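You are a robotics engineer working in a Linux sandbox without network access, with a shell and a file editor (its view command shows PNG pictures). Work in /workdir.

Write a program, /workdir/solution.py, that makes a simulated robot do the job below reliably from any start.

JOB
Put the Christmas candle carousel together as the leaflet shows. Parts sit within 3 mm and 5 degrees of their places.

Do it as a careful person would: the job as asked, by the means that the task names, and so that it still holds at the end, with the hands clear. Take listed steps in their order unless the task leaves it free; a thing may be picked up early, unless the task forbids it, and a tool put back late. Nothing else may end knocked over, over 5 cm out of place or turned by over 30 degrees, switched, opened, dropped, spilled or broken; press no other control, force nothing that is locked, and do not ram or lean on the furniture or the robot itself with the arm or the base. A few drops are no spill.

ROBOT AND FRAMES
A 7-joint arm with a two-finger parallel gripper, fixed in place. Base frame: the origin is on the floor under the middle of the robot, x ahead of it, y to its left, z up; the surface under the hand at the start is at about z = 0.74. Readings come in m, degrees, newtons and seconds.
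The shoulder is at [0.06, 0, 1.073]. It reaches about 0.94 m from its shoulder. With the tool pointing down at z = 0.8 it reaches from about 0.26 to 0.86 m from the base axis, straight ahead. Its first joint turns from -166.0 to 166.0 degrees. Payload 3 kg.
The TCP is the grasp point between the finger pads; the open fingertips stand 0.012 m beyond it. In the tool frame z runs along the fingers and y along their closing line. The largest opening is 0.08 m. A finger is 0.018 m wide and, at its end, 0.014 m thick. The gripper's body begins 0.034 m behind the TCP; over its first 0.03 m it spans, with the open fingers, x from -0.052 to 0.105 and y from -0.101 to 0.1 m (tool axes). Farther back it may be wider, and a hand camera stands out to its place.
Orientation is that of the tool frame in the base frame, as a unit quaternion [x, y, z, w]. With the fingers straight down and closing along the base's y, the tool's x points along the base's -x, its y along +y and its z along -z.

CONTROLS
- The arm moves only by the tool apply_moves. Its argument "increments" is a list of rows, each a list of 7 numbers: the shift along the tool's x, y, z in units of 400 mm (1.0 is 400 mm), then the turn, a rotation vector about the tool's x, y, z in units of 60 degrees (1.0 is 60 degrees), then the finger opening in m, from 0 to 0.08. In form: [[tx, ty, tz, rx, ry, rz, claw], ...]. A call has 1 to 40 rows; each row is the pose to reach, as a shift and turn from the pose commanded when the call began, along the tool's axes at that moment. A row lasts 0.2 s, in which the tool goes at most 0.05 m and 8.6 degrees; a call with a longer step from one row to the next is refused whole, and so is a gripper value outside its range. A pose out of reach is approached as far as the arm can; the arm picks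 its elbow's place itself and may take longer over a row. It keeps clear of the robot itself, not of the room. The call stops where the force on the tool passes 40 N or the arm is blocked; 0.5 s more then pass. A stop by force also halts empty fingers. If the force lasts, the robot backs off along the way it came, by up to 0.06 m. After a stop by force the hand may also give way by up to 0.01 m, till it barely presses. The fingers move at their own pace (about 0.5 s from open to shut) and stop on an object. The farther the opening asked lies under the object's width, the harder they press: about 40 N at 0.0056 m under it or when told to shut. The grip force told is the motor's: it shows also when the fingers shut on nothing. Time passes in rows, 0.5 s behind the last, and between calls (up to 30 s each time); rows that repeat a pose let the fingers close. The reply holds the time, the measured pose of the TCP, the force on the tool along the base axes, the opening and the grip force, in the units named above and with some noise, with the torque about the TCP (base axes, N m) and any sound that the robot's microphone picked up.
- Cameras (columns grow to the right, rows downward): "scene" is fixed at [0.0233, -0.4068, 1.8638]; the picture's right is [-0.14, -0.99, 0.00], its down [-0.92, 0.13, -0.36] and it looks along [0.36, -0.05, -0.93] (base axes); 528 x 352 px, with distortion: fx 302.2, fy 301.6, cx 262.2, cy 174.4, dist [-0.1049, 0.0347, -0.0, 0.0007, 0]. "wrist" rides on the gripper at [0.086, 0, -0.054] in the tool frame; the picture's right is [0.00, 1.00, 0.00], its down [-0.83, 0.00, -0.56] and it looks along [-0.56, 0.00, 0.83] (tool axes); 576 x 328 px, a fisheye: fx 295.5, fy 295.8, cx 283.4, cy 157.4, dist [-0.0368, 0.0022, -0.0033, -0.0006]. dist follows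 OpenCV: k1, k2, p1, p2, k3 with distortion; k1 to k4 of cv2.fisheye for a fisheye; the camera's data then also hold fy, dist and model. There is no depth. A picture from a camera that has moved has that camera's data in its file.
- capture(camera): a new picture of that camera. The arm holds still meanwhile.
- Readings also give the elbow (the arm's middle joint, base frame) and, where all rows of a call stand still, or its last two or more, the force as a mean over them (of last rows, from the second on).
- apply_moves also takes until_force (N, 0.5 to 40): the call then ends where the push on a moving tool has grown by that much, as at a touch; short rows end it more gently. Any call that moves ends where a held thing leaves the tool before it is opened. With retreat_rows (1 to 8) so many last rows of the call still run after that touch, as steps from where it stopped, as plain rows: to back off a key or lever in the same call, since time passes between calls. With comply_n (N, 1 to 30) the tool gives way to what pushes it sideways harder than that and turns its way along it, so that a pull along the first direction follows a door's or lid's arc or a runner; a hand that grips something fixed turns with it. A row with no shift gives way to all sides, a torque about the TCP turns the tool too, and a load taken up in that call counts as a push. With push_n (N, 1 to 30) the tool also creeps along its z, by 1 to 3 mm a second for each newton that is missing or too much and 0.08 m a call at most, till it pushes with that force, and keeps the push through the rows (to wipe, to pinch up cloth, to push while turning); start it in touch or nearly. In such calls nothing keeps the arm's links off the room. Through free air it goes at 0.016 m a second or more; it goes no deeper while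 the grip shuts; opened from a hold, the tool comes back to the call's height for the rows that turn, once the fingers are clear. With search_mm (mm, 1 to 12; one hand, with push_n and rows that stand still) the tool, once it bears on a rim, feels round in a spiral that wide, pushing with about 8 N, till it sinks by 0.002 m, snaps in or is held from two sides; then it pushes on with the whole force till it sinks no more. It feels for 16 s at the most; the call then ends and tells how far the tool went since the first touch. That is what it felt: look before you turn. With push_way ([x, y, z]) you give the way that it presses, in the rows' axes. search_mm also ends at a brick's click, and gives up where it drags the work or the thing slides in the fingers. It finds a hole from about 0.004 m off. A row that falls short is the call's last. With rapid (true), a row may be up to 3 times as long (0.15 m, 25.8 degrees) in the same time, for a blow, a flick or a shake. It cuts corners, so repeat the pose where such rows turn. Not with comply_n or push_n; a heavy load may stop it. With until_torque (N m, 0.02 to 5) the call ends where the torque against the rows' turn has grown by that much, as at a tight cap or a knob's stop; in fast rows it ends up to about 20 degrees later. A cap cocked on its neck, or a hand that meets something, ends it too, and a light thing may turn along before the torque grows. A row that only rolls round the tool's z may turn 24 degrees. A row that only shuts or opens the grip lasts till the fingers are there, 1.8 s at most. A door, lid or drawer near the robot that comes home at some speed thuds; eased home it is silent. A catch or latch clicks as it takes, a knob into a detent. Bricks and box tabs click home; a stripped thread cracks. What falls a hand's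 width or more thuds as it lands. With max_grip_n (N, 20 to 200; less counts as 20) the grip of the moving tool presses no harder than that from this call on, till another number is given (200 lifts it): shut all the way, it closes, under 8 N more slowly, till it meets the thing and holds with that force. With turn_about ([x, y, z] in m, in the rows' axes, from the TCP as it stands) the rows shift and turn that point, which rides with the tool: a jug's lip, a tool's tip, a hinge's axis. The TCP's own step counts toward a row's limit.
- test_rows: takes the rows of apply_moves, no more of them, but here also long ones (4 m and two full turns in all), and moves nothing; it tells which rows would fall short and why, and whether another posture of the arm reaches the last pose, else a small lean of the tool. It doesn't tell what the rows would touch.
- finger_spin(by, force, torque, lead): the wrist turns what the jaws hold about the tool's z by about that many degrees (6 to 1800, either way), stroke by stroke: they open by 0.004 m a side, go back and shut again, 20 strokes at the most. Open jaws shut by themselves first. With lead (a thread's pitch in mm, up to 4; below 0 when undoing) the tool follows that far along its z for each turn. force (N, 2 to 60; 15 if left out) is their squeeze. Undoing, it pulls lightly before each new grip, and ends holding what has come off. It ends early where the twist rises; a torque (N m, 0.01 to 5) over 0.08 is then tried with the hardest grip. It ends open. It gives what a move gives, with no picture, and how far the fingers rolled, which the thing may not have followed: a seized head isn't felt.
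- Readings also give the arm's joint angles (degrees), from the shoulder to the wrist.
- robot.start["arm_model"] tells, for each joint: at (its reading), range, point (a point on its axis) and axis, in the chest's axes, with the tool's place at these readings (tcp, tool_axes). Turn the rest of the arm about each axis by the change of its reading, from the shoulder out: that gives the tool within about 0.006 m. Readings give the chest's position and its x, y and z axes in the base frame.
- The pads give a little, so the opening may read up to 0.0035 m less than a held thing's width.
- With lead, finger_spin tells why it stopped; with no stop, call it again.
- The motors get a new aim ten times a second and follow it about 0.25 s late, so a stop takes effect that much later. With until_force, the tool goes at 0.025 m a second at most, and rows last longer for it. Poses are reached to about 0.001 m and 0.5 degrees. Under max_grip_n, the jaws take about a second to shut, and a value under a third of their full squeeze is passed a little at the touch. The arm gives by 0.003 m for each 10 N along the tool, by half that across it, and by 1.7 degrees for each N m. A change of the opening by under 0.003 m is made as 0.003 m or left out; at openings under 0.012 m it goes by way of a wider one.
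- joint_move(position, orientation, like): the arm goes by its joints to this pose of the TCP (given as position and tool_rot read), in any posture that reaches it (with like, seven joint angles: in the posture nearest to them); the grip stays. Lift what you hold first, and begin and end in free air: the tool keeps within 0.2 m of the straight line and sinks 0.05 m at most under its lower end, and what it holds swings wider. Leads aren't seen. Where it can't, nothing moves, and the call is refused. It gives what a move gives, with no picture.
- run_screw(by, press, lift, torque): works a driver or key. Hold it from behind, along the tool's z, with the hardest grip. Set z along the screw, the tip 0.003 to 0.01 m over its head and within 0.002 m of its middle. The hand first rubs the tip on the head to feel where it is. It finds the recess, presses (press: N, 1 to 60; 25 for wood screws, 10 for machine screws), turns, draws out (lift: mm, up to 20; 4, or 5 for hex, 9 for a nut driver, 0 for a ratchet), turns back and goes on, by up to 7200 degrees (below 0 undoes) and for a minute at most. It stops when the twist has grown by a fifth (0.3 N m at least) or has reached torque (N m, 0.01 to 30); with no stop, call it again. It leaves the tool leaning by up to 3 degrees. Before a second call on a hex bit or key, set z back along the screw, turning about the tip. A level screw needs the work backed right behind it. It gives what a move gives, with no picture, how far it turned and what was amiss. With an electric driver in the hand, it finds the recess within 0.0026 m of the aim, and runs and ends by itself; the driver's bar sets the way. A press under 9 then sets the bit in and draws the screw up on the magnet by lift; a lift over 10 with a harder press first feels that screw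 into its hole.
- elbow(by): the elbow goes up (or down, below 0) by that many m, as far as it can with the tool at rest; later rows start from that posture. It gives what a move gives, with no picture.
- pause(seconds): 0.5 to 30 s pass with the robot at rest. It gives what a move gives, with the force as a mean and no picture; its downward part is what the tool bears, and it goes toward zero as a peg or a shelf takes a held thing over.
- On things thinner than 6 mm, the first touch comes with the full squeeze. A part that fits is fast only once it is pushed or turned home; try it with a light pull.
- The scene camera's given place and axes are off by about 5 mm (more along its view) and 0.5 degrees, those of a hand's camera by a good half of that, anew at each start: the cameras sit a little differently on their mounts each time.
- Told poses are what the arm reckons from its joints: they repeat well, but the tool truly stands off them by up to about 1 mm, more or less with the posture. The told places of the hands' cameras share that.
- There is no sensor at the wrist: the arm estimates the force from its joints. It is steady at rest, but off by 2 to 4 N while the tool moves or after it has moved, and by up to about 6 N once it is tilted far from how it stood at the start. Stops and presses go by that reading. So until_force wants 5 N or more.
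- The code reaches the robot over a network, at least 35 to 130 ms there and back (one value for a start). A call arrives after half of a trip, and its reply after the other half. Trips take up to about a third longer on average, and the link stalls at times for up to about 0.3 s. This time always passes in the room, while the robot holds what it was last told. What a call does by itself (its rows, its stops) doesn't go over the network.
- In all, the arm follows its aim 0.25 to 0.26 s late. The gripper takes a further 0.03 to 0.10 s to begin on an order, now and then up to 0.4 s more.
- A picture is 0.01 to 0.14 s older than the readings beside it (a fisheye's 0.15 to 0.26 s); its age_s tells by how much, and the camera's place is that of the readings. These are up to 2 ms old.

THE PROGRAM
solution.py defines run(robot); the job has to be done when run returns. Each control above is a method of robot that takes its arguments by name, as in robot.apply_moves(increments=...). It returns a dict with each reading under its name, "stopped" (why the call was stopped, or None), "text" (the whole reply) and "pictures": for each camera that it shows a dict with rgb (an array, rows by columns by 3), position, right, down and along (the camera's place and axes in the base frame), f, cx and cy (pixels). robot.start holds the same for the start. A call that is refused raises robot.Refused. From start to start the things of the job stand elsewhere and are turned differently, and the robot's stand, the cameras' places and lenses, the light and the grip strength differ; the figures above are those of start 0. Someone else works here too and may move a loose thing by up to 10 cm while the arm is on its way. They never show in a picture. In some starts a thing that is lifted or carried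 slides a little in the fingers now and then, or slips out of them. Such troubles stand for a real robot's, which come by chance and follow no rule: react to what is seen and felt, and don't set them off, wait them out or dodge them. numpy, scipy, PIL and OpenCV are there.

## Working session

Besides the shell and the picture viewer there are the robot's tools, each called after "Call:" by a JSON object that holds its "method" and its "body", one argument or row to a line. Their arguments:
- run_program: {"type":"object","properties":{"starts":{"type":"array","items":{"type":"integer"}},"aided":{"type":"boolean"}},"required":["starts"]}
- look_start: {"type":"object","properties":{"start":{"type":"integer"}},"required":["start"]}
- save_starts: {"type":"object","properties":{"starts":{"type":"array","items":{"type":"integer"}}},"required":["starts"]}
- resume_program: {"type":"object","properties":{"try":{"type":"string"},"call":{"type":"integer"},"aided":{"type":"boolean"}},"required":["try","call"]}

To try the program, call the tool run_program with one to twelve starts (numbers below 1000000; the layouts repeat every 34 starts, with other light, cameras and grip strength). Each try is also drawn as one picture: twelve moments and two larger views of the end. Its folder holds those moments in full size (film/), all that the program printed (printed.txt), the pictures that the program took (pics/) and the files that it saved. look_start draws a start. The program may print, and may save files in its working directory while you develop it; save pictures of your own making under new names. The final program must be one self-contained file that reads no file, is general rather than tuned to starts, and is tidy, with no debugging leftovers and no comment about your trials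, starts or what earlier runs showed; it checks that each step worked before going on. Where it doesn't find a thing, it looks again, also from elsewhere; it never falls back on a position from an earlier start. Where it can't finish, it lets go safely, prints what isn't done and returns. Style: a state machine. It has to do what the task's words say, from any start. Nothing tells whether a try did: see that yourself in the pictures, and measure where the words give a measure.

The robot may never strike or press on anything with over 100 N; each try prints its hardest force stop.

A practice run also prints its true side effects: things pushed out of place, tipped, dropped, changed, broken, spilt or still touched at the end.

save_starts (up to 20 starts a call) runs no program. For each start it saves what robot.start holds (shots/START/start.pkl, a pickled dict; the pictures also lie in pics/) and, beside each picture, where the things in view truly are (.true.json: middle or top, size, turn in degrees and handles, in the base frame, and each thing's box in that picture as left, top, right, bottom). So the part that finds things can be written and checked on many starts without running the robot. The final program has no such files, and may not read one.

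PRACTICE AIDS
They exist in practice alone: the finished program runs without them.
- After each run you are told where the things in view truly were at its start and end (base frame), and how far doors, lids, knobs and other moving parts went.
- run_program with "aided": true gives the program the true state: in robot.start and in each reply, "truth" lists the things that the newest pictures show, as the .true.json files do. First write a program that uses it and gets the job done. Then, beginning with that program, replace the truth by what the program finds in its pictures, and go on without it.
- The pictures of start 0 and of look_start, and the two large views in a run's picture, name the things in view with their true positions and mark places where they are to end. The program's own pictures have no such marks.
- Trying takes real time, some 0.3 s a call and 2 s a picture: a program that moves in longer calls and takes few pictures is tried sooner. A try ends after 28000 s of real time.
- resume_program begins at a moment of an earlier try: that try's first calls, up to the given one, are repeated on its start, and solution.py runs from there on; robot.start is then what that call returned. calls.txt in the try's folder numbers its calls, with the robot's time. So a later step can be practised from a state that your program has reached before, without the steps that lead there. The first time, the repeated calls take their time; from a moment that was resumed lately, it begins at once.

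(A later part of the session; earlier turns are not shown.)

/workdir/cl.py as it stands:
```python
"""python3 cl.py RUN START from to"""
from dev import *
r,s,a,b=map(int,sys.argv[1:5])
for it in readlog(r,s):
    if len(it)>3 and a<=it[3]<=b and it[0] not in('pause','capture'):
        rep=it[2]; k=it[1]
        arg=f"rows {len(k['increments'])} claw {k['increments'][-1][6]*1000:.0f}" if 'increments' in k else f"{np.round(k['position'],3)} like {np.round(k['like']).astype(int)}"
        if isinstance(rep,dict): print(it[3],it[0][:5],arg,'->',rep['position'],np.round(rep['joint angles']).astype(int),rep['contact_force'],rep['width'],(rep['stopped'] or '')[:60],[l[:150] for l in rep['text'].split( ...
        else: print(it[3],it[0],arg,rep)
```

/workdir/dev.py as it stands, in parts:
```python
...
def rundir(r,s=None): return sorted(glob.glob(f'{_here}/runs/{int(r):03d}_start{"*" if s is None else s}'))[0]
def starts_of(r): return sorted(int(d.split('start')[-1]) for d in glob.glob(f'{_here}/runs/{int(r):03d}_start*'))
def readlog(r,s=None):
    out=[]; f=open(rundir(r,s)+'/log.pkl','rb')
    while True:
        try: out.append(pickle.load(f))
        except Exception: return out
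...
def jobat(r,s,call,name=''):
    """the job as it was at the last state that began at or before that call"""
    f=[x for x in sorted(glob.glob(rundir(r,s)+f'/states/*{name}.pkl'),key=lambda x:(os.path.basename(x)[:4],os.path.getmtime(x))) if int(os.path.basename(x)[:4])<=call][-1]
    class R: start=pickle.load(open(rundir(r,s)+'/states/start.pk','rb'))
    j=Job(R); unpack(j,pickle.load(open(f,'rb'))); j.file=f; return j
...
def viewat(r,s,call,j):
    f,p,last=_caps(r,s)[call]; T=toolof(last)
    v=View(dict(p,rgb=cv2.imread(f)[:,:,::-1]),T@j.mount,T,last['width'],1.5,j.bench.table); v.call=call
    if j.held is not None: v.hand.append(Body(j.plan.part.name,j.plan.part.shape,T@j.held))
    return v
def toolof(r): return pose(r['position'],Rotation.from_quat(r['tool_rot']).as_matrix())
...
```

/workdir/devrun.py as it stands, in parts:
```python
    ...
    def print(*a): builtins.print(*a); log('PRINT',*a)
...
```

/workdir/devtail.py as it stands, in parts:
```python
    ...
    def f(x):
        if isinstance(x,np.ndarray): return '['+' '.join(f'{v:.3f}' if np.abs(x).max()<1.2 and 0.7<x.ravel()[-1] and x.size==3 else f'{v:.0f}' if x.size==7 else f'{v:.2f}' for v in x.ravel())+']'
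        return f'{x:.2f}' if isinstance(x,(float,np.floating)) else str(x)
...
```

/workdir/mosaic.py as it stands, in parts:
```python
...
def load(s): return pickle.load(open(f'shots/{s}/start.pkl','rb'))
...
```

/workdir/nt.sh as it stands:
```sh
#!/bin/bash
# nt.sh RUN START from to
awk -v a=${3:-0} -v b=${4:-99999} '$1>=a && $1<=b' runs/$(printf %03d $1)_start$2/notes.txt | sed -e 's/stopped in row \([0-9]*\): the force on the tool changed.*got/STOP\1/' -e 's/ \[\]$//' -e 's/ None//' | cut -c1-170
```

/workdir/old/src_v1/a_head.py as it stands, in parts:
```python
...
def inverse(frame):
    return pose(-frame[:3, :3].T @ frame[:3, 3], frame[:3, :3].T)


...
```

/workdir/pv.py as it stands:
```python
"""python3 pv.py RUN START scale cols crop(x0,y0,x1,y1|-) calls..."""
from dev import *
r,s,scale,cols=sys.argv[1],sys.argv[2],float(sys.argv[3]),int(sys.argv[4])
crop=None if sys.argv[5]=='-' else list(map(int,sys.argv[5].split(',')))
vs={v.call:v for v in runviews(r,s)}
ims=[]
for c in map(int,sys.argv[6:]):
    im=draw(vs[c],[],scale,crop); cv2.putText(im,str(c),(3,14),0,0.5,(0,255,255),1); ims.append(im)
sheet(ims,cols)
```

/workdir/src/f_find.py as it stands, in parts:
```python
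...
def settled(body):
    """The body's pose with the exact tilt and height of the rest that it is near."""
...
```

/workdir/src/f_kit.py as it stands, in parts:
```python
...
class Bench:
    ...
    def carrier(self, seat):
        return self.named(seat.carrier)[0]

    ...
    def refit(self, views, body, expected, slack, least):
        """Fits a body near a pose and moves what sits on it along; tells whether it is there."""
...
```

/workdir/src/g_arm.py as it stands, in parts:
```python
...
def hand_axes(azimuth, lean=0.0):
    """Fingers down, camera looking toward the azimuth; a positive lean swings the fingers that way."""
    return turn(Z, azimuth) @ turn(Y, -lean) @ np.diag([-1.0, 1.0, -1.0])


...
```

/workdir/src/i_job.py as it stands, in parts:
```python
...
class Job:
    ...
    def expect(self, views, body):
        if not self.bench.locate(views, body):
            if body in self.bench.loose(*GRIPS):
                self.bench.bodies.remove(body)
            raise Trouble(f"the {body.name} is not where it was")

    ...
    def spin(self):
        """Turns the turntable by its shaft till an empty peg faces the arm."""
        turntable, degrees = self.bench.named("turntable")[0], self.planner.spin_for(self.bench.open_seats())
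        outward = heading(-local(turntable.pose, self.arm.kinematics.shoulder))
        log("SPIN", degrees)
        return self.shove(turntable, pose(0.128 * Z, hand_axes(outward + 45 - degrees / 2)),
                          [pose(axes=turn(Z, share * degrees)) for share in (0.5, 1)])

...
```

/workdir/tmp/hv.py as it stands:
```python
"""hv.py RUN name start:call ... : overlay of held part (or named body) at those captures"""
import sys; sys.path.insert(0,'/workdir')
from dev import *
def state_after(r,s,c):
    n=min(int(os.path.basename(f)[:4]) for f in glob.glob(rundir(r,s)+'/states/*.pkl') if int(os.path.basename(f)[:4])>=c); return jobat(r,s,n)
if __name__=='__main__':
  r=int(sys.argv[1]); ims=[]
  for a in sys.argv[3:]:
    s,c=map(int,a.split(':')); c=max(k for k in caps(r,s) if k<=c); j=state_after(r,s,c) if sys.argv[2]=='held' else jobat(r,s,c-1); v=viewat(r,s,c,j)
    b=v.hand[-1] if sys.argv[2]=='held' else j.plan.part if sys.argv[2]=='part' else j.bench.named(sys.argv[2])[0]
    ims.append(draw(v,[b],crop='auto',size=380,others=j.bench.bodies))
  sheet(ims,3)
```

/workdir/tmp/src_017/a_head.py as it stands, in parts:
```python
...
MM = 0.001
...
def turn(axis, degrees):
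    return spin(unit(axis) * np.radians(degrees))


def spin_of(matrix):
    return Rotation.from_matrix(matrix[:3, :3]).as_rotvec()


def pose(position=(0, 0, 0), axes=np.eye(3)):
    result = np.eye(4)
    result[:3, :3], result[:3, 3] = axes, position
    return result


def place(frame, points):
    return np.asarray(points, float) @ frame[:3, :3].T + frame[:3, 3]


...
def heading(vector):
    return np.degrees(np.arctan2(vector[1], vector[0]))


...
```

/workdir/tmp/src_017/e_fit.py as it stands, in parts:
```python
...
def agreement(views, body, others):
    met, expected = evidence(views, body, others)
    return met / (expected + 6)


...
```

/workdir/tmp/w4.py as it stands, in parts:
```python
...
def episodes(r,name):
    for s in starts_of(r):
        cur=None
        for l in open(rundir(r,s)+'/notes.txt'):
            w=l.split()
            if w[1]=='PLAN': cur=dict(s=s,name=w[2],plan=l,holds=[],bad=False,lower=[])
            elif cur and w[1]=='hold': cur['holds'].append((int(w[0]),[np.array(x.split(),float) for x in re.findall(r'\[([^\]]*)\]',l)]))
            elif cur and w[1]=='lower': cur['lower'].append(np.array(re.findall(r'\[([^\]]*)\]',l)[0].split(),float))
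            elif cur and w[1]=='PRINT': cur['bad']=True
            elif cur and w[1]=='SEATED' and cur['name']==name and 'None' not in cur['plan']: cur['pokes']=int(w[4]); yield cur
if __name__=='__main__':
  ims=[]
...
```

```bash
cd /workdir && ./nt.sh 20 9 560 640 | grep "PLAN\|PRINT\|grasp\|SEATED\|lower\|hold" | cut -c1-160; python3 cl.py 20 9 590 603; python3 cl.py 20 9 420 425;  ./nt.sh 20 9 400 430 | grep "PLAN\|lower"
```

```text
560 hold [0.23 -0.51 -0.27] [0.54 0.88 1.21] [0.72 0.79 0.76 0.79 0.00] foot [0.41 -0.18 -0.59] 11.50
563 hold [0.00 0.00 -0.00] [-0.00 -0.00 0.00] [0.78 0.79 0.79 0.79 0.00] foot [0.00 0.00 0.00] 11.50
565 lower 6 [0.79 0.12 8.60] [-0.90 0.10 0.20] False
566 lower 7 [0.49 -0.48 -0.60] [-2.10 0.80 3.30] False
570 SEATED vane pokes 0 -50.93
570 PLAN vane [0.248 -0.231 0.746] 8.80 seat [22.00 0.00 13.80] lean -0.00 roll 30.00 [-95 5 20 164 -102 -3 -57] [-61 -3 1 134 -1 49 -189]
571 PRINT approach: the arm finds no clear way
580 PLAN vane [0.248 -0.231 0.746] 8.29 seat [22.00 0.00 13.80] lean -0.00 roll 30.00 [-95 5 20 164 -102 -3 -57] [-61 -3 0 134 -1 50 -187]
581 PRINT approach: the arm finds no clear way
589 PLAN vane [0.248 -0.231 0.746] 8.89 TABLE [22.00 0.00 14.80] lean -33.96 roll 20.00 [-74 2 7 162 42 40 -15] [9 40 -1 96 -5 75 -60]
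599 grasp 11.50 [-0.99 -0.31 2.69] [-0.14 -0.31 0.33] [-4.57 1.87 13.25]
602 hold [0.776 -0.092 1.175] [-1.22 -2.84 -0.57] [0.48 0.83 0.76 0.88 0.00] foot [0.69 0.22 -0.19] 11.50
608 hold [-0.00 0.00 -0.00] [-0.00 0.00 0.00] [0.71 0.73 0.73 0.75 0.00] foot [-0.00 0.00 -0.00] 11.50
610 lower 6 [0.38 -0.28 -0.21] [0.00 0.70 0.30] False
619 PLAN vane [0.584 0.053 0.746] 2.10 seat [22.00 0.00 15.80] lean -0.00 roll 14.00 [13 34 -13 109 33 58 100] [-61 -3 0 134 -1 50 -188]
629 grasp 11.20 [-0.48 0.62 0.32] [-0.16 0.09 0.13] [0.300 0.090 0.940]
632 hold [-0.95 0.04 0.36] [-0.46 2.01 -0.38] [0.73 0.78 0.74 0.78 0.00] foot [-0.40 0.02 -0.40] 11.20
638 hold [0.03 0.12 -0.31] [0.16 1.14 -0.02] [0.78 0.84 0.80 0.84 0.00] foot [0.34 0.07 -0.74] 11.20
590 apply rows 2 claw 22 -> [0.4884, -0.2655, 1.0627] [-37   0   6 118   0  74   0] [-0.9, -1.3, 0.7] 0.0213  []
591 joint [ 0.221 -0.252  0.901] like [-74 -15   6 163  34  54  -5] -> [0.2208, -0.252, 0.9007] [-72 -15   3 163  33  54  -4] [0.6, 2.4, 1.2] 0.0213  []
592 apply rows 2 claw 22 -> [0.2208, -0.2522, 0.821] [-69   2   3 161  42  40 -15] [1.2, 0.9, 0.9] 0.0213  []
595 apply rows 1 claw 22 -> [0.2217, -0.2514, 0.8209] [-69   2   3 162  43  40 -15] [0.5, 1.1, 1.1] 0.0213  []
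596 apply rows 6 claw 22 -> [0.2393, -0.2527, 0.7639] [-68  16   6 156  54  33 -23] [-1.6, 1.1, 2.2] 0.0213  []
599 apply rows 5 claw 0 -> [0.239, -0.2533, 0.7668] [-68  15   6 157  53  33 -22] [-1.1, 0.2, 0.7] 0.0115 stopped in row 2: the force on the tool passed its limit at  []
600 apply rows 6 claw 0 -> [0.2392, -0.2525, 0.8162] [-67   4   4 160  46  39 -14] [0.9, 1.3, -1.1] 0.0115  []
603 apply rows 4 claw 0 -> [0.2383, -0.2515, 0.9769] [-71 -26   3 159  30  66   5] [1.5, 0.6, -2.9] 0.0115  []
420 apply rows 10 claw 0 -> [0.3917, -0.4133, 0.8186] [-59  23   7 131  -6  26  96] [-0.3, -1.5, -0.3] 0.014  []
421 apply rows 6 claw 0 -> [0.392, -0.4133, 0.8134] [-58  24   7 131  -6  26  96] [-1.3, -1.4, 1.3] 0.014 stopped in row 6: the force on the tool changed by as much a []
422 apply rows 5 claw 0 -> [0.3922, -0.4136, 0.8133] [-58  24   6 131  -6  26  96] [-1.4, -1.3, 1.3] 0.014 stopped in row 5: the force on the tool changed by as much a []
423 apply rows 8 claw 0 -> [0.3923, -0.414, 0.8085] [-58  24   6 131  -6  25  96] [-1.0, -0.3, 0.8] 0.0136 stopped in row 8: the force on the tool passed its limit at  []
424 apply rows 4 claw 24 -> [0.3923, -0.414, 0.8084] [-58  24   6 131  -6  25  96] [-0.8, -0.2, 0.8] 0.0234  []
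425 apply rows 4 claw 24 -> [0.3924, -0.4134, 0.8683] [-58  16   7 132  -3  32  94] [-1.7, -0.5, -1.2] 0.0234  []
420 lower 6 [-0.43 -0.14 7.18] [-0.30 -1.50 -0.30] False
421 lower 7 [-0.13 -0.14 1.98] [-1.30 -1.40 1.30] True
422 lower 16 [0.07 -0.44 1.88] [-1.40 -1.30 1.30] True
423 lower 28 [0.17 -0.84 -2.92] [-1.000 -0.300 0.800] True
427 PLAN hub [0.332 -0.125 0.752] 0.79 seat [0.00 0.00 17.00] lean -29.97 roll 0.00 [-26 7 0 154 2 49 2] [-59 21 -1 101 -3 87 -5]
```

```bash
cd /workdir && ./nt.sh 20 1 300 520 | grep "PLAN\|PRINT\|SEATED" | cut -c1-160; echo; ./nt.sh 20 21 480 1110 | grep "PLAN\|PRINT\|SEATED\|UNSEAT\|HEARD\|found\|grasp" | cut -c1-160
```

```text
308 SEATED cross pokes 0 -53.32
308 PLAN candle [0.659 0.140 0.782] 0.54 seat [0.00 0.00 55.00] lean 14.98 roll 0.00 [10 34 2 100 6 60 -158] [44 15 0 129 -0 51 -180]
336 SEATED candle pokes 0 -53.21
336 PLAN candle [0.627 0.178 0.782] 0.74 seat [0.00 0.00 55.00] lean 14.98 roll 0.00 [14 31 2 106 6 57 -158] [26 1 3 150 26 35 -127]
365 SEATED candle pokes 0 -53.25
365 PLAN candle [0.595 0.216 0.782] 1.56 seat [0.00 0.00 55.00] lean -29.97 roll 0.00 [11 33 5 102 18 68 32] [68 8 -5 141 -30 53 -33]
395 SEATED candle pokes 0 -53.30
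395 PLAN candle [0.562 0.254 0.782] 5.12 TABLE [0.00 0.00 55.00] lean -0.00 roll 0.00 [27 21 0 125 0 34 9] [8 14 0 137 0 29 -7]
425 PLAN candle [0.560 0.070 0.774] 5.17 TABLE [0.00 0.00 55.00] lean -0.00 roll 0.00 [8 14 0 137 0 29 -3] [8 14 0 137 0 29 -7]
454 PLAN candle [0.559 0.070 0.776] 5.17 TABLE [0.00 0.00 55.00] lean -0.00 roll 0.00 [8 14 0 137 0 29 3] [8 14 0 137 0 29 -7]
483 PLAN candle [0.560 0.070 0.775] 5.17 TABLE [0.00 0.00 55.00] lean -0.00 roll 0.00 [8 14 0 137 0 29 1] [8 14 0 137 0 29 -7]
512 PLAN candle [0.560 0.070 0.775] 5.17 TABLE [0.00 0.00 55.00] lean -0.00 roll 0.00 [8 14 0 137 0 29 -3] [8 14 0 137 0 29 -7]

488 SEATED candle pokes 0 -48.97
488 PLAN hub [0.251 0.286 0.752] 0.31 seat [0.00 0.00 17.00] lean -14.98 roll 0.00 [53 6 2 156 9 32 11] [42 6 1 124 4 64 11]
499 grasp 53.40 [-0.23 0.01 0.15] [-0.03 0.14 -0.05] [0.63 -1.38 -0.28]
517 SEATED hub pokes 0 -48.73
517 PLAN vane [0.231 0.615 0.763] 0.04 seat [22.00 0.00 13.80] lean -0.00 roll 0.00 [74 32 1 109 2 42 29] [44 3 0 127 -0 50 -3]
528 grasp 11.20 [-0.90 0.80 0.11] [0.17 -0.02 -0.19] [-0.420 0.280 0.990]
545 SEATED vane pokes 0 -48.73
545 PLAN vane [0.155 0.692 0.764] 0.25 seat [22.00 0.00 13.80] lean -0.00 roll 7.00 [82 41 1 94 1 48 38] [48 -5 0 137 0 51 -118]
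555 grasp 11.20 [-0.64 -0.39 1.64] [0.09 -0.33 0.12] [-0.43 0.38 3.75]
565 PRINT align: the hub is not where it was
574 UNSEAT hub
601 PLAN vane [0.266 0.440 1.114] 0.28 TABLE [22.25 0.85 14.37] lean -3.09 roll 0.00 [90 33 0 109 -0 68 58]
616 found [(array([0.09104576, 0.5031234 , 0.76666135]), array([ 4., -5., 37.]))]
616 PLAN vane [0.461 0.389 0.916] 5.14 TABLE [22.00 0.00 13.80] lean 9.99 roll 0.00 [44 1 0 132 0 41 -1] [77 49 -1 80 -4 75 73]
626 grasp 11.20 [-0.08 -0.74 -0.88] [0.13 -0.10 -0.07] [-0.78 -1.99 -1.14]
644 found [(array([0.25029412, 0.59557429, 0.76254476]), array([ 5.,  1., 16.]))]
644 PLAN hub [0.188 0.577 0.751] 0.07 seat [0.00 0.00 17.00] lean -0.00 roll 0.00 [77 30 0 118 -0 32 46] [44 -2 0 136 0 46 -18]
654 grasp 53.40 [0.39 0.48 0.00] [0.25 -0.05 0.24] [0.170 -1.170 1.180]
671 SEATED hub pokes 0 -48.84
671 PLAN vane [0.250 0.596 0.763] 0.09 seat [22.00 0.00 13.80] lean -0.00 roll 0.00 [71 29 3 118 6 30 52] [44 3 0 127 0 50 1]
677 PRINT approach: the vane is not where it was
712 PLAN vane [0.091 0.503 0.769] 0.43 seat [22.00 0.00 13.80] lean -9.99 roll 0.00 [80 14 7 142 19 24 32] [50 -7 0 140 -13 46 -102]
722 grasp 11.20 [1.34 0.02 -0.51] [-0.33 0.85 0.54] [-1.31 -2.59 0.32]
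747 SEATED vane pokes 1 -48.84
747 PLAN vane [-0.063 0.643 0.749] 1.43 seat [22.00 0.00 15.80] lean -0.00 roll 14.00 [107 44 3 90 -24 65 32] [44 3 0 127 -1 50 6]
758 grasp 11.20 [0.67 1.64 -0.06] [-0.41 0.27 0.44] [1.12 -1.10 -0.82]
845 PRINT push: the vane does not go in
856 PLAN vane [0.301 0.467 1.133] 1.02 seat [25.07 0.52 4.40] lean -3.29 roll 0.00 [43 5 0 125 0 53 17]
859 PRINT align: the vane or its seat has turned
869 PLAN vane [0.314 0.471 1.133] 1.03 seat [24.84 0.34 4.72] lean -2.75 roll 0.00 [39 -1 0 133 2 49 73]
918 SEATED vane pokes 3 -48.84
918 PLAN vane [0.208 0.381 0.749] 1.47 seat [22.00 0.00 13.80] lean -0.00 roll 14.00 [72 10 -6 161 1 -6 -135] [40 -1 0 132 -1 49 60]
930 grasp 12.70 [-0.79 0.64 1.65] [-0.07 -0.16 0.13] [-0.44 -7.15 7.34]
949 SEATED vane pokes 0 -48.84
949 PLAN vane [0.565 0.464 0.748] 6.31 TABLE [14.09 -5.16 17.68] lean 24.97 roll 0.00 [47 47 -1 82 -3 64 -28] [74 24 1 124 2 38 -77]
959 grasp 40.50 [0.39 -0.69 -0.06] [0.03 -0.08 -0.25] [0.80 -0.82 -2.37]
978 found [(array([0.21121614, 0.54503975, 0.74703468]), array([-39.,   9.,  57.]))]
978 PLAN vane [0.211 0.545 0.747] 2.09 seat [22.00 0.00 13.80] lean 9.99 roll 14.00 [92 29 -9 119 -25 45 43] [44 -1 0 135 -1 36 4]
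989 grasp 11.40 [0.63 1.38 1.92] [0.04 0.04 -0.13] [2.52 -0.89 2.58]
1076 PRINT push: the vane does not go in
1086 PLAN vane [0.330 0.442 1.115] 1.05 seat [19.84 0.45 16.85] lean 6.64 roll 0.00 [46 -4 0 135 7 54 -119]
1108 SEATED vane pokes 1 -48.84
1108 PRINT choose: there is no way to handle the vane
```

```bash
cd /workdir && ./nt.sh 20 21 517 580 | grep "hub\|hold\|confirm" | cut -c1-140; python3 tmp/hv.py 20 hub 21:538 21:565 21:574 21:570 21:765 21:845
```

```text
517 confirm hub [0.46 -0.18 0.01] [0.01 -0.55 -0.60] 0.89 0.89 False
517 SEATED hub pokes 0 -48.73
531 hold [-0.73 -0.48 0.48] [-0.83 0.17 -0.14] [0.41 0.84 0.83 0.84 0.00] foot [-0.68 -0.33 0.41] 11.20
535 locate hub [0.67 0.04 0.01] [0.11 -0.09 -0.64] 0.93
535 locate hub [-0.00 0.00 0.00] [0.01 0.00 0.01] 0.93
535 hold [0.00 -0.00 0.00] [-0.00 0.00 0.00] [0.76 0.75 0.75 0.75 0.00] foot [0.00 -0.00 0.00] 11.20
538 locate hub [0.57 0.17 0.11] [0.11 -0.27 0.02] 0.91
538 locate hub [0.00 0.00 0.00] [-0.00 0.00 0.00] 0.90
538 hold [0.00 0.00 0.00] [-0.00 -0.00 -0.00] [0.83 0.83 0.84 0.83 0.00] foot [0.00 0.00 0.00] 11.20
545 locate hub [0.94 0.52 -0.00] [-1.24 1.22 -0.75] 0.85
545 locate hub [0.00 -0.00 0.00] [-0.00 -0.00 0.01] 0.85
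545 confirm vane [1.05 -0.31 -1.70] [0.65 2.72 0.13] 0.65 0.66 False
558 hold [0.62 -0.93 -1.03] [-0.80 -2.17 0.57] [0.20 0.41 0.43 0.48 0.00] foot [0.01 -0.49 -0.24] 11.20
562 locate hub [0.225 0.879 1.047] [-0.55 0.45 0.07] 0.60
562 locate hub [0.00 0.00 0.01] [0.00 0.00 -0.00] 0.60
562 hold [-0.50 0.31 -0.05] [0.47 1.07 -0.37] [0.35 0.45 0.43 0.46 0.00] foot [-0.22 0.05 -0.45] 11.20
565 locate hub [0.16 1.55 0.65] [-0.22 0.20 0.07] 0.30
565 locate hub [0.20 1.56 0.68] [-0.24 0.21 -0.00] 0.31
565 PRINT align: the hub is not where it was
574 locate hub [0.26 0.07 0.12] [-0.02 -0.02 2.76] 0.18
574 locate hub [0.68 0.35 0.15] [-0.04 0.07 4.56] 0.18
574 locate hub [0.25 0.20 -0.20] [-0.01 -0.04 2.52] 0.18
574 locate hub [0.08 0.04 -0.15] [-0.02 -0.07 1.61] 0.19
574 confirm hub [0.49 -1.12 0.35] [-3.30 -0.17 -3.46] 0.18 0.19 False
574 UNSEAT hub
574 locate hub [0.25 0.03 0.22] [0.01 -0.00 -3.21] 0.18
574 GONE hub [0.415 0.342 0.910]
574 missing {'vane rack': 1, 'hub': 1}
574    miss hub [0.425 0.432 0.768] 1.00
574    miss hub [0.429 0.434 0.771] 0.96
574    miss hub [0.429 0.447 0.761] 0.95
574    miss hub [0.435 0.428 0.763] 0.94
```

View /workdir/tmp/a.png

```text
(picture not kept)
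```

```bash
cd /workdir && grep -h "PLAN vane" runs/0{16,17,20}_*/notes.txt | awk '{z=$6+0; if (z>0.758 && z<0.8) {for(i=1;i<NF;i++) if($i=="roll") print $(i+1)}}' | sort | uniq -c; python3 - <<'E'
from dev import *
j=jobat(20,21,555,'pick'); p=j.plan
print(Rotation.from_matrix(p.part.pose[:3,:3]).as_euler('xyz',True), Rotation.from_matrix((settled(p.part)@p.grip.before@inverse(p.grip.after))[:3,:3]).as_euler('xyz',True))
E
for s in 18 33; do n=$(grep "SEATED vane pokes 8" runs/020_start$s/notes.txt | cut -d' ' -f1); ./nt.sh 20 $s $((n-100)) $n | grep "PLAN\|grasp\|hold\|lower 6" | sed 's/hold \[[^]]*\]/hold/' | cut -c1-125 | tail -29 | grep -v "foot \[-*0.00 -*0.00 -*0.00\]"; echo; done
```

```text
     51 0.00
      1 7.00
[ 0.878   3.1969 44.7651] [-7.    4.   44.71]
554 hold [-0.22 2.16 -0.68] [0.55 0.80 0.80 0.80 0.00] foot [-0.45 -0.34 -1.12] 11.20
560 hold [-1.110 -0.069 0.767] [0.69 0.77 0.77 0.80 0.00] foot [-1.05 0.10 0.60] 11.20
565 lower 6 [0.93 0.75 13.96] [1.00 -1.50 0.80] True
573 lower 6 [0.82 0.80 14.29] [0.60 -0.80 2.00] True
576 hold [0.29 -0.57 0.10] [0.74 0.77 0.77 0.76 0.00] foot [-1.032 -0.098 0.914] 11.20
581 lower 6 [1.59 0.47 12.96] [0.10 -1.40 0.30] True
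589 lower 6 [-0.09 1.47 12.90] [1.40 -0.80 0.10] True
597 lower 6 [1.84 1.03 12.75] [0.90 -0.90 1.40] True
605 lower 6 [-1.83 2.14 12.91] [0.90 -1.30 0.60] True
613 lower 6 [-0.01 2.29 12.71] [1.00 -1.70 2.00] True
619 hold [1.08 1.66 0.56] [0.75 0.77 0.74 0.77 0.00] foot [1.72 -0.17 -1.67] 11.20
621 lower 6 [-0.10 0.67 14.36] [-0.40 -1.50 0.90] True
624 hold [-0.73 1.08 -0.38] [0.72 0.74 0.72 0.77 0.00] foot [0.19 0.09 -0.61] 11.20
629 lower 6 [1.53 0.67 8.17] [1.00 -0.60 0.70] False
634 PLAN vane [0.347 0.648 0.747] 2.23 seat [22.00 0.00 13.80] lean -0.00 roll 19.00 [76 39 -12 109 -19 18 -58] [36 5 0 124 -

713 hold [-1.11 1.95 -0.50] [0.58 0.76 0.66 0.76 0.00] foot [-0.65 0.10 -1.98] 11.20
718 hold [0.10 0.75 0.66] [0.79 0.86 0.87 0.86 0.00] foot [0.27 0.21 -0.69] 11.20
721 hold [0.30 -0.10 0.20] [0.81 0.85 0.86 0.86 0.00] foot [-0.817 -0.119 0.970] 11.20
723 lower 6 [0.34 0.13 14.87] [0.40 -0.40 0.70] True
726 hold [0.12 -0.11 -0.42] [0.80 0.83 0.84 0.80 0.00] foot [-0.72 0.01 0.31] 11.20
729 hold [-0.25 -0.10 -0.01] [0.77 0.81 0.82 0.81 0.00] foot [-0.03 -0.01 0.31] 11.20
731 lower 6 [0.33 0.21 13.86] [0.400 -0.200 1.000] True
737 hold [0.69 1.09 0.40] [0.75 0.79 0.80 0.78 0.00] foot [-0.76 -0.12 0.01] 11.20
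739 lower 6 [-1.05 0.22 14.23] [0.500 -0.500 0.900] True
747 lower 6 [1.21 -0.07 14.24] [1.000 -0.800 1.100] True
755 lower 6 [-1.71 0.74 14.18] [0.000 0.500 0.900] True
763 lower 6 [1.43 -0.07 14.36] [-0.400 -0.600 0.900] True
771 lower 6 [-0.56 -0.28 14.50] [0.30 -1.30 1.40] True
777 hold [-0.03 0.17 0.35] [0.78 0.81 0.81 0.81 0.00] foot [-0.46 0.03 0.60] 11.20
779 lower 6 [0.26 1.38 13.92] [-1.50 -1.00 1.60] True
787 lower 6 [-3.67 1.17 7.73] [0.50 -0.40 1.40] False
792 PLAN vane [0.351 0.492 0.747] 7.42 seat [22.00 0.00 15.80] lean 9.99 roll 30.00 [19 40 40 112 -27 44 -191] [41 21 -0 104 
```

```bash
cd /workdir/tmp && cat > y1.py <<'E'
"""dataset of insertion attempts: per episode nominal hold, looks and pokes"""
from w4 import *
import dev
def build(name,runs):
    out=[]
    for r in runs:
      for s in starts_of(r):
        L={it[3]:it for it in readlog(r,s) if len(it)>3}; cur=None
        for l in open(rundir(r,s)+'/notes.txt'):
            w=l.split()
            if len(w)<2 or not w[0].isdigit(): continue
            c=int(w[0])
            if w[1]=='PLAN': cur=dict(r=r,s=s,c=c,ev=[],plan=l) if w[2]==name and ' seat ' in l and 'None' not in l else None; out+=[cur] if cur else []
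            elif cur and w[1]=='PRINT': cur=None
            elif cur and w[1]=='hold':
                j=state_after(r,s,c)
                if j.held is None: cur=None; continue
                h=[np.array(x.split(),float) for x in re.findall(r'\[([^\]]*)\]',l)]
                if not cur['ev']: cur['nominal']=inverse(pose(h[0]*MM,spin(np.radians(h[1]))))@j.held
                cur['ev'].append(('look',c))
            elif cur and w[1]=='lower' and w[2]=='6':
                j=jobat(r,s,c-1,'push'); seat=j.bench.carrier(j.plan.seat).pose@j.plan.goal
                hh=float(re.findall(r'\[([^\]]*)\]',l)[0].split()[2])
                cur['ev'].append(('poke',c,toolof(L[c-1][2]),toolof(L[c][2]),seat,j.held,hh<j.plan.seat.depth/MM-4.5,j.plan.seat.depth))
    return [e for e in out if any(x[0]=='poke' for x in e['ev'])]
def offset(ev,held,tip):
    _,c,t0,t1,seat,_,ok,depth=ev
    up=turn(Z,heading(t0[:3,1])-90)
    a=(place(t0@held,tip)-place(seat,tip))@up/MM; b=(place(t1@held,tip)-place(seat,tip))@up/MM
    return a[0],a[1],b[2]-depth/MM
def replay(data,measure,tip):
    rows=[]
    for e in data:
        held=e['nominal']; n=0; memo={}
        for ev in e['ev']:
            if ev[0]=='look':
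                if measure and n<3:
                    j=state_after(e['r'],e['s'],ev[1]); j.held=held; j.centred=True; j.memo=memo; measure(j,viewat(e['r'],e['s'],ev[1],j)); held=j.held
            elif n<3: rows.append((e['r'],e['s'],ev[1],n,ev[6],*offset(ev,held if measure is not None else ev[5],tip))); n+=1
    return np.array(rows,float)
def report(rows):
    ok=rows[:,4]>0; f=rows[:,3]==0
    print('first ok',(ok&f).sum(),'of',f.sum(),' ok dx,dy mean',rows[ok&f,5:7].mean(0).round(2),'std',rows[ok&f,5:7].std(0).round(2))
    print(' | '.join(f'{int(r[1])}:{int(r[2])} {r[5]:.1f} {r[6]:.1f} {r[7]:.1f}' for r in rows[~ok&f]))
dev.log=lambda *a:0
if __name__=='__main__':
    data=build('vane',(16,17,20)); pickle.dump(data,open('vane.pk','wb')); tip=(0,0,-0.0161)
    report(replay(data,None,tip)); report(replay(data,False,tip))
E
python3 y1.py
```

```text
first ok 137 of 157  ok dx,dy mean [-0.23 -0.08] std [0.47 0.46]
6:560 -0.2 -0.9 -2.0 | 10:564 -0.5 -0.8 -2.2 | 12:583 -0.4 -0.1 -1.8 | 13:698 0.0 0.2 -0.9 | 2:594 -0.6 0.8 -2.0 | 7:595 -0.3 -0.7 -1.4 | 7:705 -0.2 -0.0 -0.8 | 12:572 -0.8 -0.6 -1.4 | 16:534 -0.9 -0.6 -2.0 | 16:604 -0.4 1.2 -2.1 | 3:621 0.2 -0.8 -1.1 | 4:745 -0.6 -0.0 -2.2 | 5:522 -0.1 -0.2 -1.7 | 8:541 -1.1 0.4 -1.6 | 18:565 0.1 1.1 -2.1 | 19:593 0.2 -0.6 -0.8 | 21:734 -0.5 -1.5 -2.2 | 21:772 2.6 1.6 3.8 | 21:1003 -0.7 -0.1 -3.1 | 33:723 0.2 0.2 -1.1
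first ok 137 of 157  ok dx,dy mean [ 0.28 -0.22] std [1.2  0.67]
6:560 -2.5 -0.9 0.1 | 10:564 -3.0 -1.0 -0.6 | 12:583 -1.0 -0.7 -2.3 | 13:698 0.2 0.0 -1.6 | 2:594 -0.1 0.2 -3.1 | 7:595 -0.3 -1.5 -2.7 | 7:705 0.1 -0.4 -2.7 | 12:572 0.6 -1.7 -3.1 | 16:534 -0.2 -1.5 -3.7 | 16:604 -0.2 0.8 -3.4 | 3:621 0.3 -0.3 -2.9 | 4:745 -1.1 -0.2 -4.5 | 5:522 -0.2 -0.7 -3.2 | 8:541 -0.6 0.1 -2.7 | 18:565 -0.8 0.9 -2.7 | 19:593 0.9 -0.5 -2.5 | 21:734 -0.9 -1.4 -2.2 | 21:772 3.1 3.1 2.7 | 21:1003 -4.6 1.2 -1.2 | 33:723 0.1 -0.3 -3.0
```

```bash
cd /workdir/tmp && cat > y2.py <<'E'
from y1 import *
data=pickle.load(open('vane.pk','rb')); R=[]
for e in data:
    if e['r']!=20: continue
    pk=[x for x in e['ev'] if x[0]=='poke'][0]; c=pk[1]; L={it[3]:it for it in readlog(e['r'],e['s']) if len(it)>3}
    j=jobat(e['r'],e['s'],c-1,'push'); aim=j.arm.aim; tip=place(pk[5],(0,0,-0.0161)); up=turn(Z,heading(aim[:3,1])-90)
    row=L[c-1][1]['increments'][-1]; prev=aim@inverse(pose(np.array(row[:3])*0.4,spin(np.radians(np.array(row[3:6])*60))))
    f=lambda t,a:((place(t,tip)-place(a,tip))@up/MM)[:2]
    R.append([*f(toolof(L[c-4][2]),prev),*f(toolof(L[c-3][2]),prev),*f(pk[2],aim),*f(pk[3],aim),pk[6],*np.degrees(spin_of(inverse(aim)@pk[2]))])
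R=np.array(R,float); np.set_printoptions(precision=2); print(R[:24]); print(R.mean(0),R.std(0)); print((R[:,4:6]-R[:,2:4]).std(0),(R[:,6:8]-R[:,4:6]).std(0),(R[:,6:8]-R[:,2:4]).std(0))
E
python3 y2.py
```

```text
[[ 0.94  0.12  0.88  0.2   0.81  0.08  0.2  -0.11  1.    0.06 -0.29  0.25]
 [-0.21 -0.22 -0.12 -0.26  0.28  0.24 -0.02  0.04  1.    0.26 -0.05  0.1 ]
 [-0.3   0.34 -0.38  0.28 -0.51 -0.35 -0.06 -0.48  1.   -0.28  0.14 -0.2 ]
 [ 0.14 -0.49  0.15 -0.59 -0.01 -0.26 -0.44 -0.64  0.    0.37  0.27  0.18]
 [ 0.   -0.06 -0.01  0.09  0.31 -0.12 -0.1  -0.    1.    0.1  -0.26 -0.16]
 [-0.23  0.38 -0.23  0.38  0.67  0.28  0.31 -0.21  1.    0.08  0.03 -0.22]
 [ 0.21  0.35  0.21  0.49  0.38  0.44  0.03  0.36  1.    0.18  0.1   0.15]
 [-0.01  0.23  0.02  0.14 -0.37  0.01 -0.53 -0.1   1.   -0.09 -0.18  0.04]
 [-0.04  0.21 -0.04  0.21 -0.08  0.2  -0.06 -0.05  1.    0.12 -0.08  0.02]
 [ 0.25  0.06  0.25  0.06 -0.6   0.31 -0.26  0.19  1.   -0.2   0.23  0.09]
 [-0.28 -0.24 -0.2  -0.17 -0.09 -0.09 -0.45 -0.02  1.   -0.04  0.07 -0.29]
 [-0.04 -0.06  0.06 -0.08 -0.21  0.07 -0.16  0.26  0.    0.09 -0.24 -0.09]
 [ 0.04 -0.14 -0.03 -0.06 -0.08 -0.23  0.41 -0.32  0.    0.15 -0.05  0.25]
 [ 0.15 -0.09  0.17  0.01 -0.3   0.2  -0.13 -0.27  1.    0.28  0.16  0.14]
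 [-0.26 -0.13 -0.26 -0.13  0.23  0.16  0.09  0.3   1.   -0.03  0.04 -0.1 ]
 [-0.14  0.4  -0.04  0.43  0.44 -0.73  0.19 -0.33  1.    0.06 -0.16 -0.11]
 [ 0.34  0.32  0.41  0.4  -0.35  0.29 -0.08  0.05  1.    0.05 -0.    0.21]
 [-0.05 -0.02 -0.05 -0.02  0.17 -0.47  0.13 -0.26  1.   -0.01 -0.14  0.05]
 [ 0.4  -0.45  0.32 -0.34 -0.17  0.24 -0.09  0.12  1.    0.25  0.06  0.  ]
 [ 0.44  0.09  0.37  0.01  0.57  0.23  0.37  0.19  1.    0.02 -0.17 -0.09]
 [ 0.04  0.15  0.04  0.15 -0.28 -0.24  0.68  0.01  0.   -0.   -0.15  0.1 ]
 [-0.25 -0.29 -0.27 -0.39  0.19 -0.2  -0.01 -0.16  1.    0.21  0.03 -0.04]
 [ 0.19 -0.    0.28  0.03  0.15  0.01  0.3  -0.06  1.    0.23  0.1  -0.23]
 [-0.33  0.31 -0.46  0.36 -0.54 -0.2  -0.34  0.4   1.    0.17  0.06 -0.12]]
[ 0.06 -0.01  0.05  0.    0.01  0.01  0.13 -0.01  0.85  0.02 -0.01 -0.  ] [0.3  0.28 0.29 0.29 0.4  0.33 0.61 0.28 0.36 0.15 0.14 0.15]
[0.38 0.39] [0.47 0.24] [0.56 0.32]
```

```bash
cd /workdir/tmp && python3 - <<'E'
s=open('y1.py').read()
s=s.replace("a=(place(t0@held,tip)-place(seat,tip))@up/MM; b=(place(t1@held,tip)-place(seat,tip))@up/MM\n    return a[0],a[1],b[2]-depth/MM","m=place(seat,np.array(tip)+depth*Z); a=(place(t0@held,tip)-m)@up/MM; b=(place(t1@held,tip)-m)@up/MM\n    return (a[0]+b[0])/2,(a[1]+b[1])/2,b[2]")
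s=s.replace("if measure and n<3:","if measure and n<1:").replace("elif n<3:","elif n<1:")
open('y1.py','w').write(s)
E
cat > y3.py <<'E'
from y1 import *
data=pickle.load(open('vane.pk','rb')); tip=(0,0,-0.0161)
def make(usual,gain0=0.02,plain=0.1):
  def measure(self,view):
        load = view.hand[-1]; memo=self.memo
        expected = view.tool@memo.setdefault('prior',self.held); best=load.pose
        upright = pose(view.tool[:3, 3], hand_axes(heading(view.tool[:3, 1]) - 90))
        quality = max(0.2, agreement([view], load, self.bench.bodies))
        for slack, tries, gain in ((usual, 2, gain0), ((3, 0.5, 3, 2, 6, 1), 8, plain)):
            load.expect(expected, slack, upright)
            result = refit([view], load, self.bench.bodies, 0.75, tries)
            if result > quality + gain:
                best, quality = load.pose, result
                if tries==8: memo['prior']=inverse(view.tool)@best
        self.held=inverse(view.tool)@best
  return measure
if len(sys.argv)<2: report(replay(data,None,tip))
for a in sys.argv[1:]:
    t=time.time(); print(a); report(replay(data,make(*eval(a)),tip)); print(time.time()-t)
E
python3 y3.py; (python3 y3.py "(0.1,0.3,1.5,0.7,2,0.7)," > o1.txt &  python3 y3.py "(3,0.3,3,0.7,3,0.7)," > o2.txt; wait); cat o1.txt o2.txt
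```

```text
first ok 137 of 157  ok dx,dy mean [-0.04 -0.01] std [0.26 0.26]
6:560 0.2 -0.4 -2.0 | 10:564 -0.0 -0.5 -2.1 | 12:583 -0.1 0.2 -1.8 | 13:698 0.2 0.2 -0.9 | 2:594 0.0 0.5 -2.0 | 7:595 -0.2 -0.5 -1.4 | 7:705 -0.2 -0.2 -0.8 | 12:572 -0.2 -0.4 -1.4 | 16:534 -0.4 -0.6 -2.0 | 16:604 -0.0 0.8 -2.1 | 3:621 -0.2 -0.5 -1.1 | 4:745 -0.2 0.2 -2.2 | 5:522 0.2 -0.3 -1.7 | 8:541 0.1 -0.0 -1.5 | 18:565 0.7 0.5 -2.1 | 19:593 0.1 -0.3 -0.7 | 21:734 -0.3 -1.0 -2.2 | 21:772 3.2 1.1 3.8 | 21:1003 -0.0 -0.1 -3.1 | 33:723 -0.1 -0.0 -1.1
(0.1,0.3,1.5,0.7,2,0.7),
first ok 137 of 157  ok dx,dy mean [-0.48 -0.01] std [0.81 0.27]
6:560 -1.6 -0.4 -0.6 | 10:564 -1.9 -0.5 -0.5 | 12:583 -0.9 -0.1 -1.5 | 13:698 -1.2 0.1 -0.0 | 2:594 -0.5 0.4 -1.6 | 7:595 -0.6 -0.5 -1.2 | 7:705 -1.2 -0.2 -0.1 | 12:572 0.4 -0.5 -2.2 | 16:534 -1.2 -0.6 -1.6 | 16:604 -0.6 0.9 -1.6 | 3:621 -1.9 -0.5 -0.3 | 4:745 -1.7 0.3 -0.5 | 5:522 -0.7 -0.2 -0.8 | 8:541 -1.2 -0.0 -1.0 | 18:565 -0.1 0.4 -2.4 | 19:593 -0.4 -0.1 -0.5 | 21:734 -2.4 -1.0 -0.6 | 21:772 3.2 2.2 3.5 | 21:1003 0.1 -0.1 -3.2 | 33:723 -1.5 0.1 -0.5
114.604656457901
(3,0.3,3,0.7,3,0.7),
first ok 137 of 157  ok dx,dy mean [ 0.3  -0.02] std [0.68 0.28]
6:560 0.3 -0.4 -2.1 | 10:564 0.1 -0.4 -2.2 | 12:583 1.0 -0.1 -2.4 | 13:698 0.1 0.2 -0.6 | 2:594 0.4 0.4 -2.3 | 7:595 -0.1 -0.5 -1.4 | 7:705 -0.6 -0.2 -0.6 | 12:572 1.9 -0.5 -3.1 | 16:534 -0.3 -0.6 -2.1 | 16:604 -0.6 0.9 -1.7 | 3:621 -0.2 -0.5 -1.1 | 4:745 -0.5 0.1 -2.0 | 5:522 1.8 -0.4 -3.5 | 8:541 0.7 0.0 -1.8 | 18:565 0.8 0.5 -2.9 | 19:593 1.4 -0.1 -1.6 | 21:734 -0.3 -1.0 -2.2 | 21:772 4.5 2.1 2.7 | 21:1003 -2.9 -0.1 -0.5 | 33:723 1.9 -0.1 -2.3
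113.28722333908081
```

```bash
cd /workdir && ./nt.sh 20 21 747 782 | sed 's/hold \[[^]]*\]/hold/' | cut -c1-130; ./nt.sh 20 21 985 1012 | grep -v "locate hub" | sed 's/hold \[[^]]*\]/hold/' | cut -c1-130; python3 pv.py 20 21 1 3 - 558 757 761 770 992 1001
```

```text
747 locate hub [-1.20 1.43 -0.73] [-0.97 0.49 117.14] 0.73
747 locate hub [0.00 -0.00 -0.00] [-0.02 0.00 0.05] 0.73
747 locate hub [0.00 -0.03 -0.06] [0.91 -1.65 -120.05] 0.76
747 locate hub [0.00 -0.01 0.01] [-0.03 -0.01 0.06] 0.76
747 ROTOR hub 3.00
747 confirm vane [-0.33 0.19 0.39] [2.05 3.05 -0.20] 0.82 0.84 False
747 SEATED vane pokes 1 -48.84
747 PLAN vane [-0.063 0.643 0.749] 1.43 seat [22.00 0.00 15.80] lean -0.00 roll 14.00 [107 44 3 90 -24 65 32] [44 3 0 127 -1 50 6]
753 locate vane [-0.35 2.36 -3.05] [1.72 1.07 -0.80] 0.62
757 locate vane [-0.461 -0.540 1.184] [-0.81 -0.46 -0.67] 0.62
758 grasp 11.20 [0.67 1.64 -0.06] [-0.41 0.27 0.44] [1.12 -1.10 -0.82]
761 hold [-0.77 2.06 -0.70] [0.44 0.74 0.75 0.74 0.00] foot [-0.27 -0.32 -1.00] 11.20
767 locate hub [0.06 1.12 0.12] [-1.24 -0.64 0.49] 0.80
767 locate hub [0.00 0.00 0.00] [-0.00 -0.00 -0.01] 0.80
767 hold [2.48 0.14 -0.23] [0.51 0.55 0.55 0.61 0.00] foot [0.09 -0.71 -0.10] 11.10
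770 locate hub [0.86 1.05 -0.04] [-2.22 1.15 5.50] 0.72
770 locate hub [0.01 0.01 -0.01] [0.02 -0.01 0.01] 0.72
770 locate hub [0.06 0.03 -0.08] [0.04 0.06 -0.02] 0.72
770 locate hub [0.01 -0.01 0.00] [-0.03 -0.02 -0.11] 0.72
770 hold [-0.00 -0.00 -0.00] [0.56 0.58 0.60 0.62 0.00] foot [-0.00 -0.00 -0.00] 11.10
772 lower 6 [3.00 3.96 20.07] [-0.70 -2.30 1.40] True
775 locate hub [0.48 0.88 0.12] [-1.93 0.28 0.43] 0.79
775 locate hub [-0.00 -0.00 0.00] [-0.00 0.00 -0.00] 0.78
775 hold [3.71 -0.01 0.74] [0.42 0.43 0.58 0.46 0.00] foot [1.34 -0.86 -6.55] 11.20
778 locate hub [0.83 0.77 0.01] [-2.56 1.55 6.23] 0.70
778 locate hub [0.00 -0.00 -0.00] [-0.01 -0.01 -0.01] 0.70
778 locate hub [0.08 0.05 -0.07] [-0.02 0.16 -0.04] 0.69
778 locate hub [0.01 -0.01 0.00] [-0.03 -0.02 -0.09] 0.69
778 ROTOR hub 3.00
778 hold [-4.72 -0.03 0.59] [0.54 0.55 0.62 0.65 0.00] foot [1.96 1.21 -0.78] 11.20
780 lower 6 [3.79 4.58 24.75] [0.30 0.50 3.50] True
987 locate vane [-1.38 -1.09 1.89] [-0.65 0.43 -0.09] 0.63
989 grasp 11.40 [0.63 1.38 1.92] [0.04 0.04 -0.13] [2.52 -0.89 2.58]
992 hold [2.23 1.25 -0.37] [0.35 0.74 0.70 0.74 0.00] foot [-1.00 -0.94 -1.12] 11.20
998 hold [-0.31 0.19 0.68] [0.63 0.68 0.67 0.68 0.00] foot [-0.28 0.13 0.27] 11.20
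1001 hold [0.03 -3.89 -0.45] [0.68 0.69 0.69 0.75 0.00] foot [-1.68 -0.01 3.14] 11.20
1003 lower 6 [0.42 0.23 13.06] [-0.20 -1.80 1.80] True
1006 hold [-0.00 -0.00 -0.00] [0.77 0.75 0.78 0.76 0.00] foot [-0.00 -0.00 -0.00] 11.20
1009 hold [-0.00 -0.00 -0.00] [0.80 0.79 0.83 0.81 0.00] foot [0.00 0.00 0.00] 11.20
1011 lower 6 [0.31 0.86 12.88] [-0.80 -2.70 1.60] True
```

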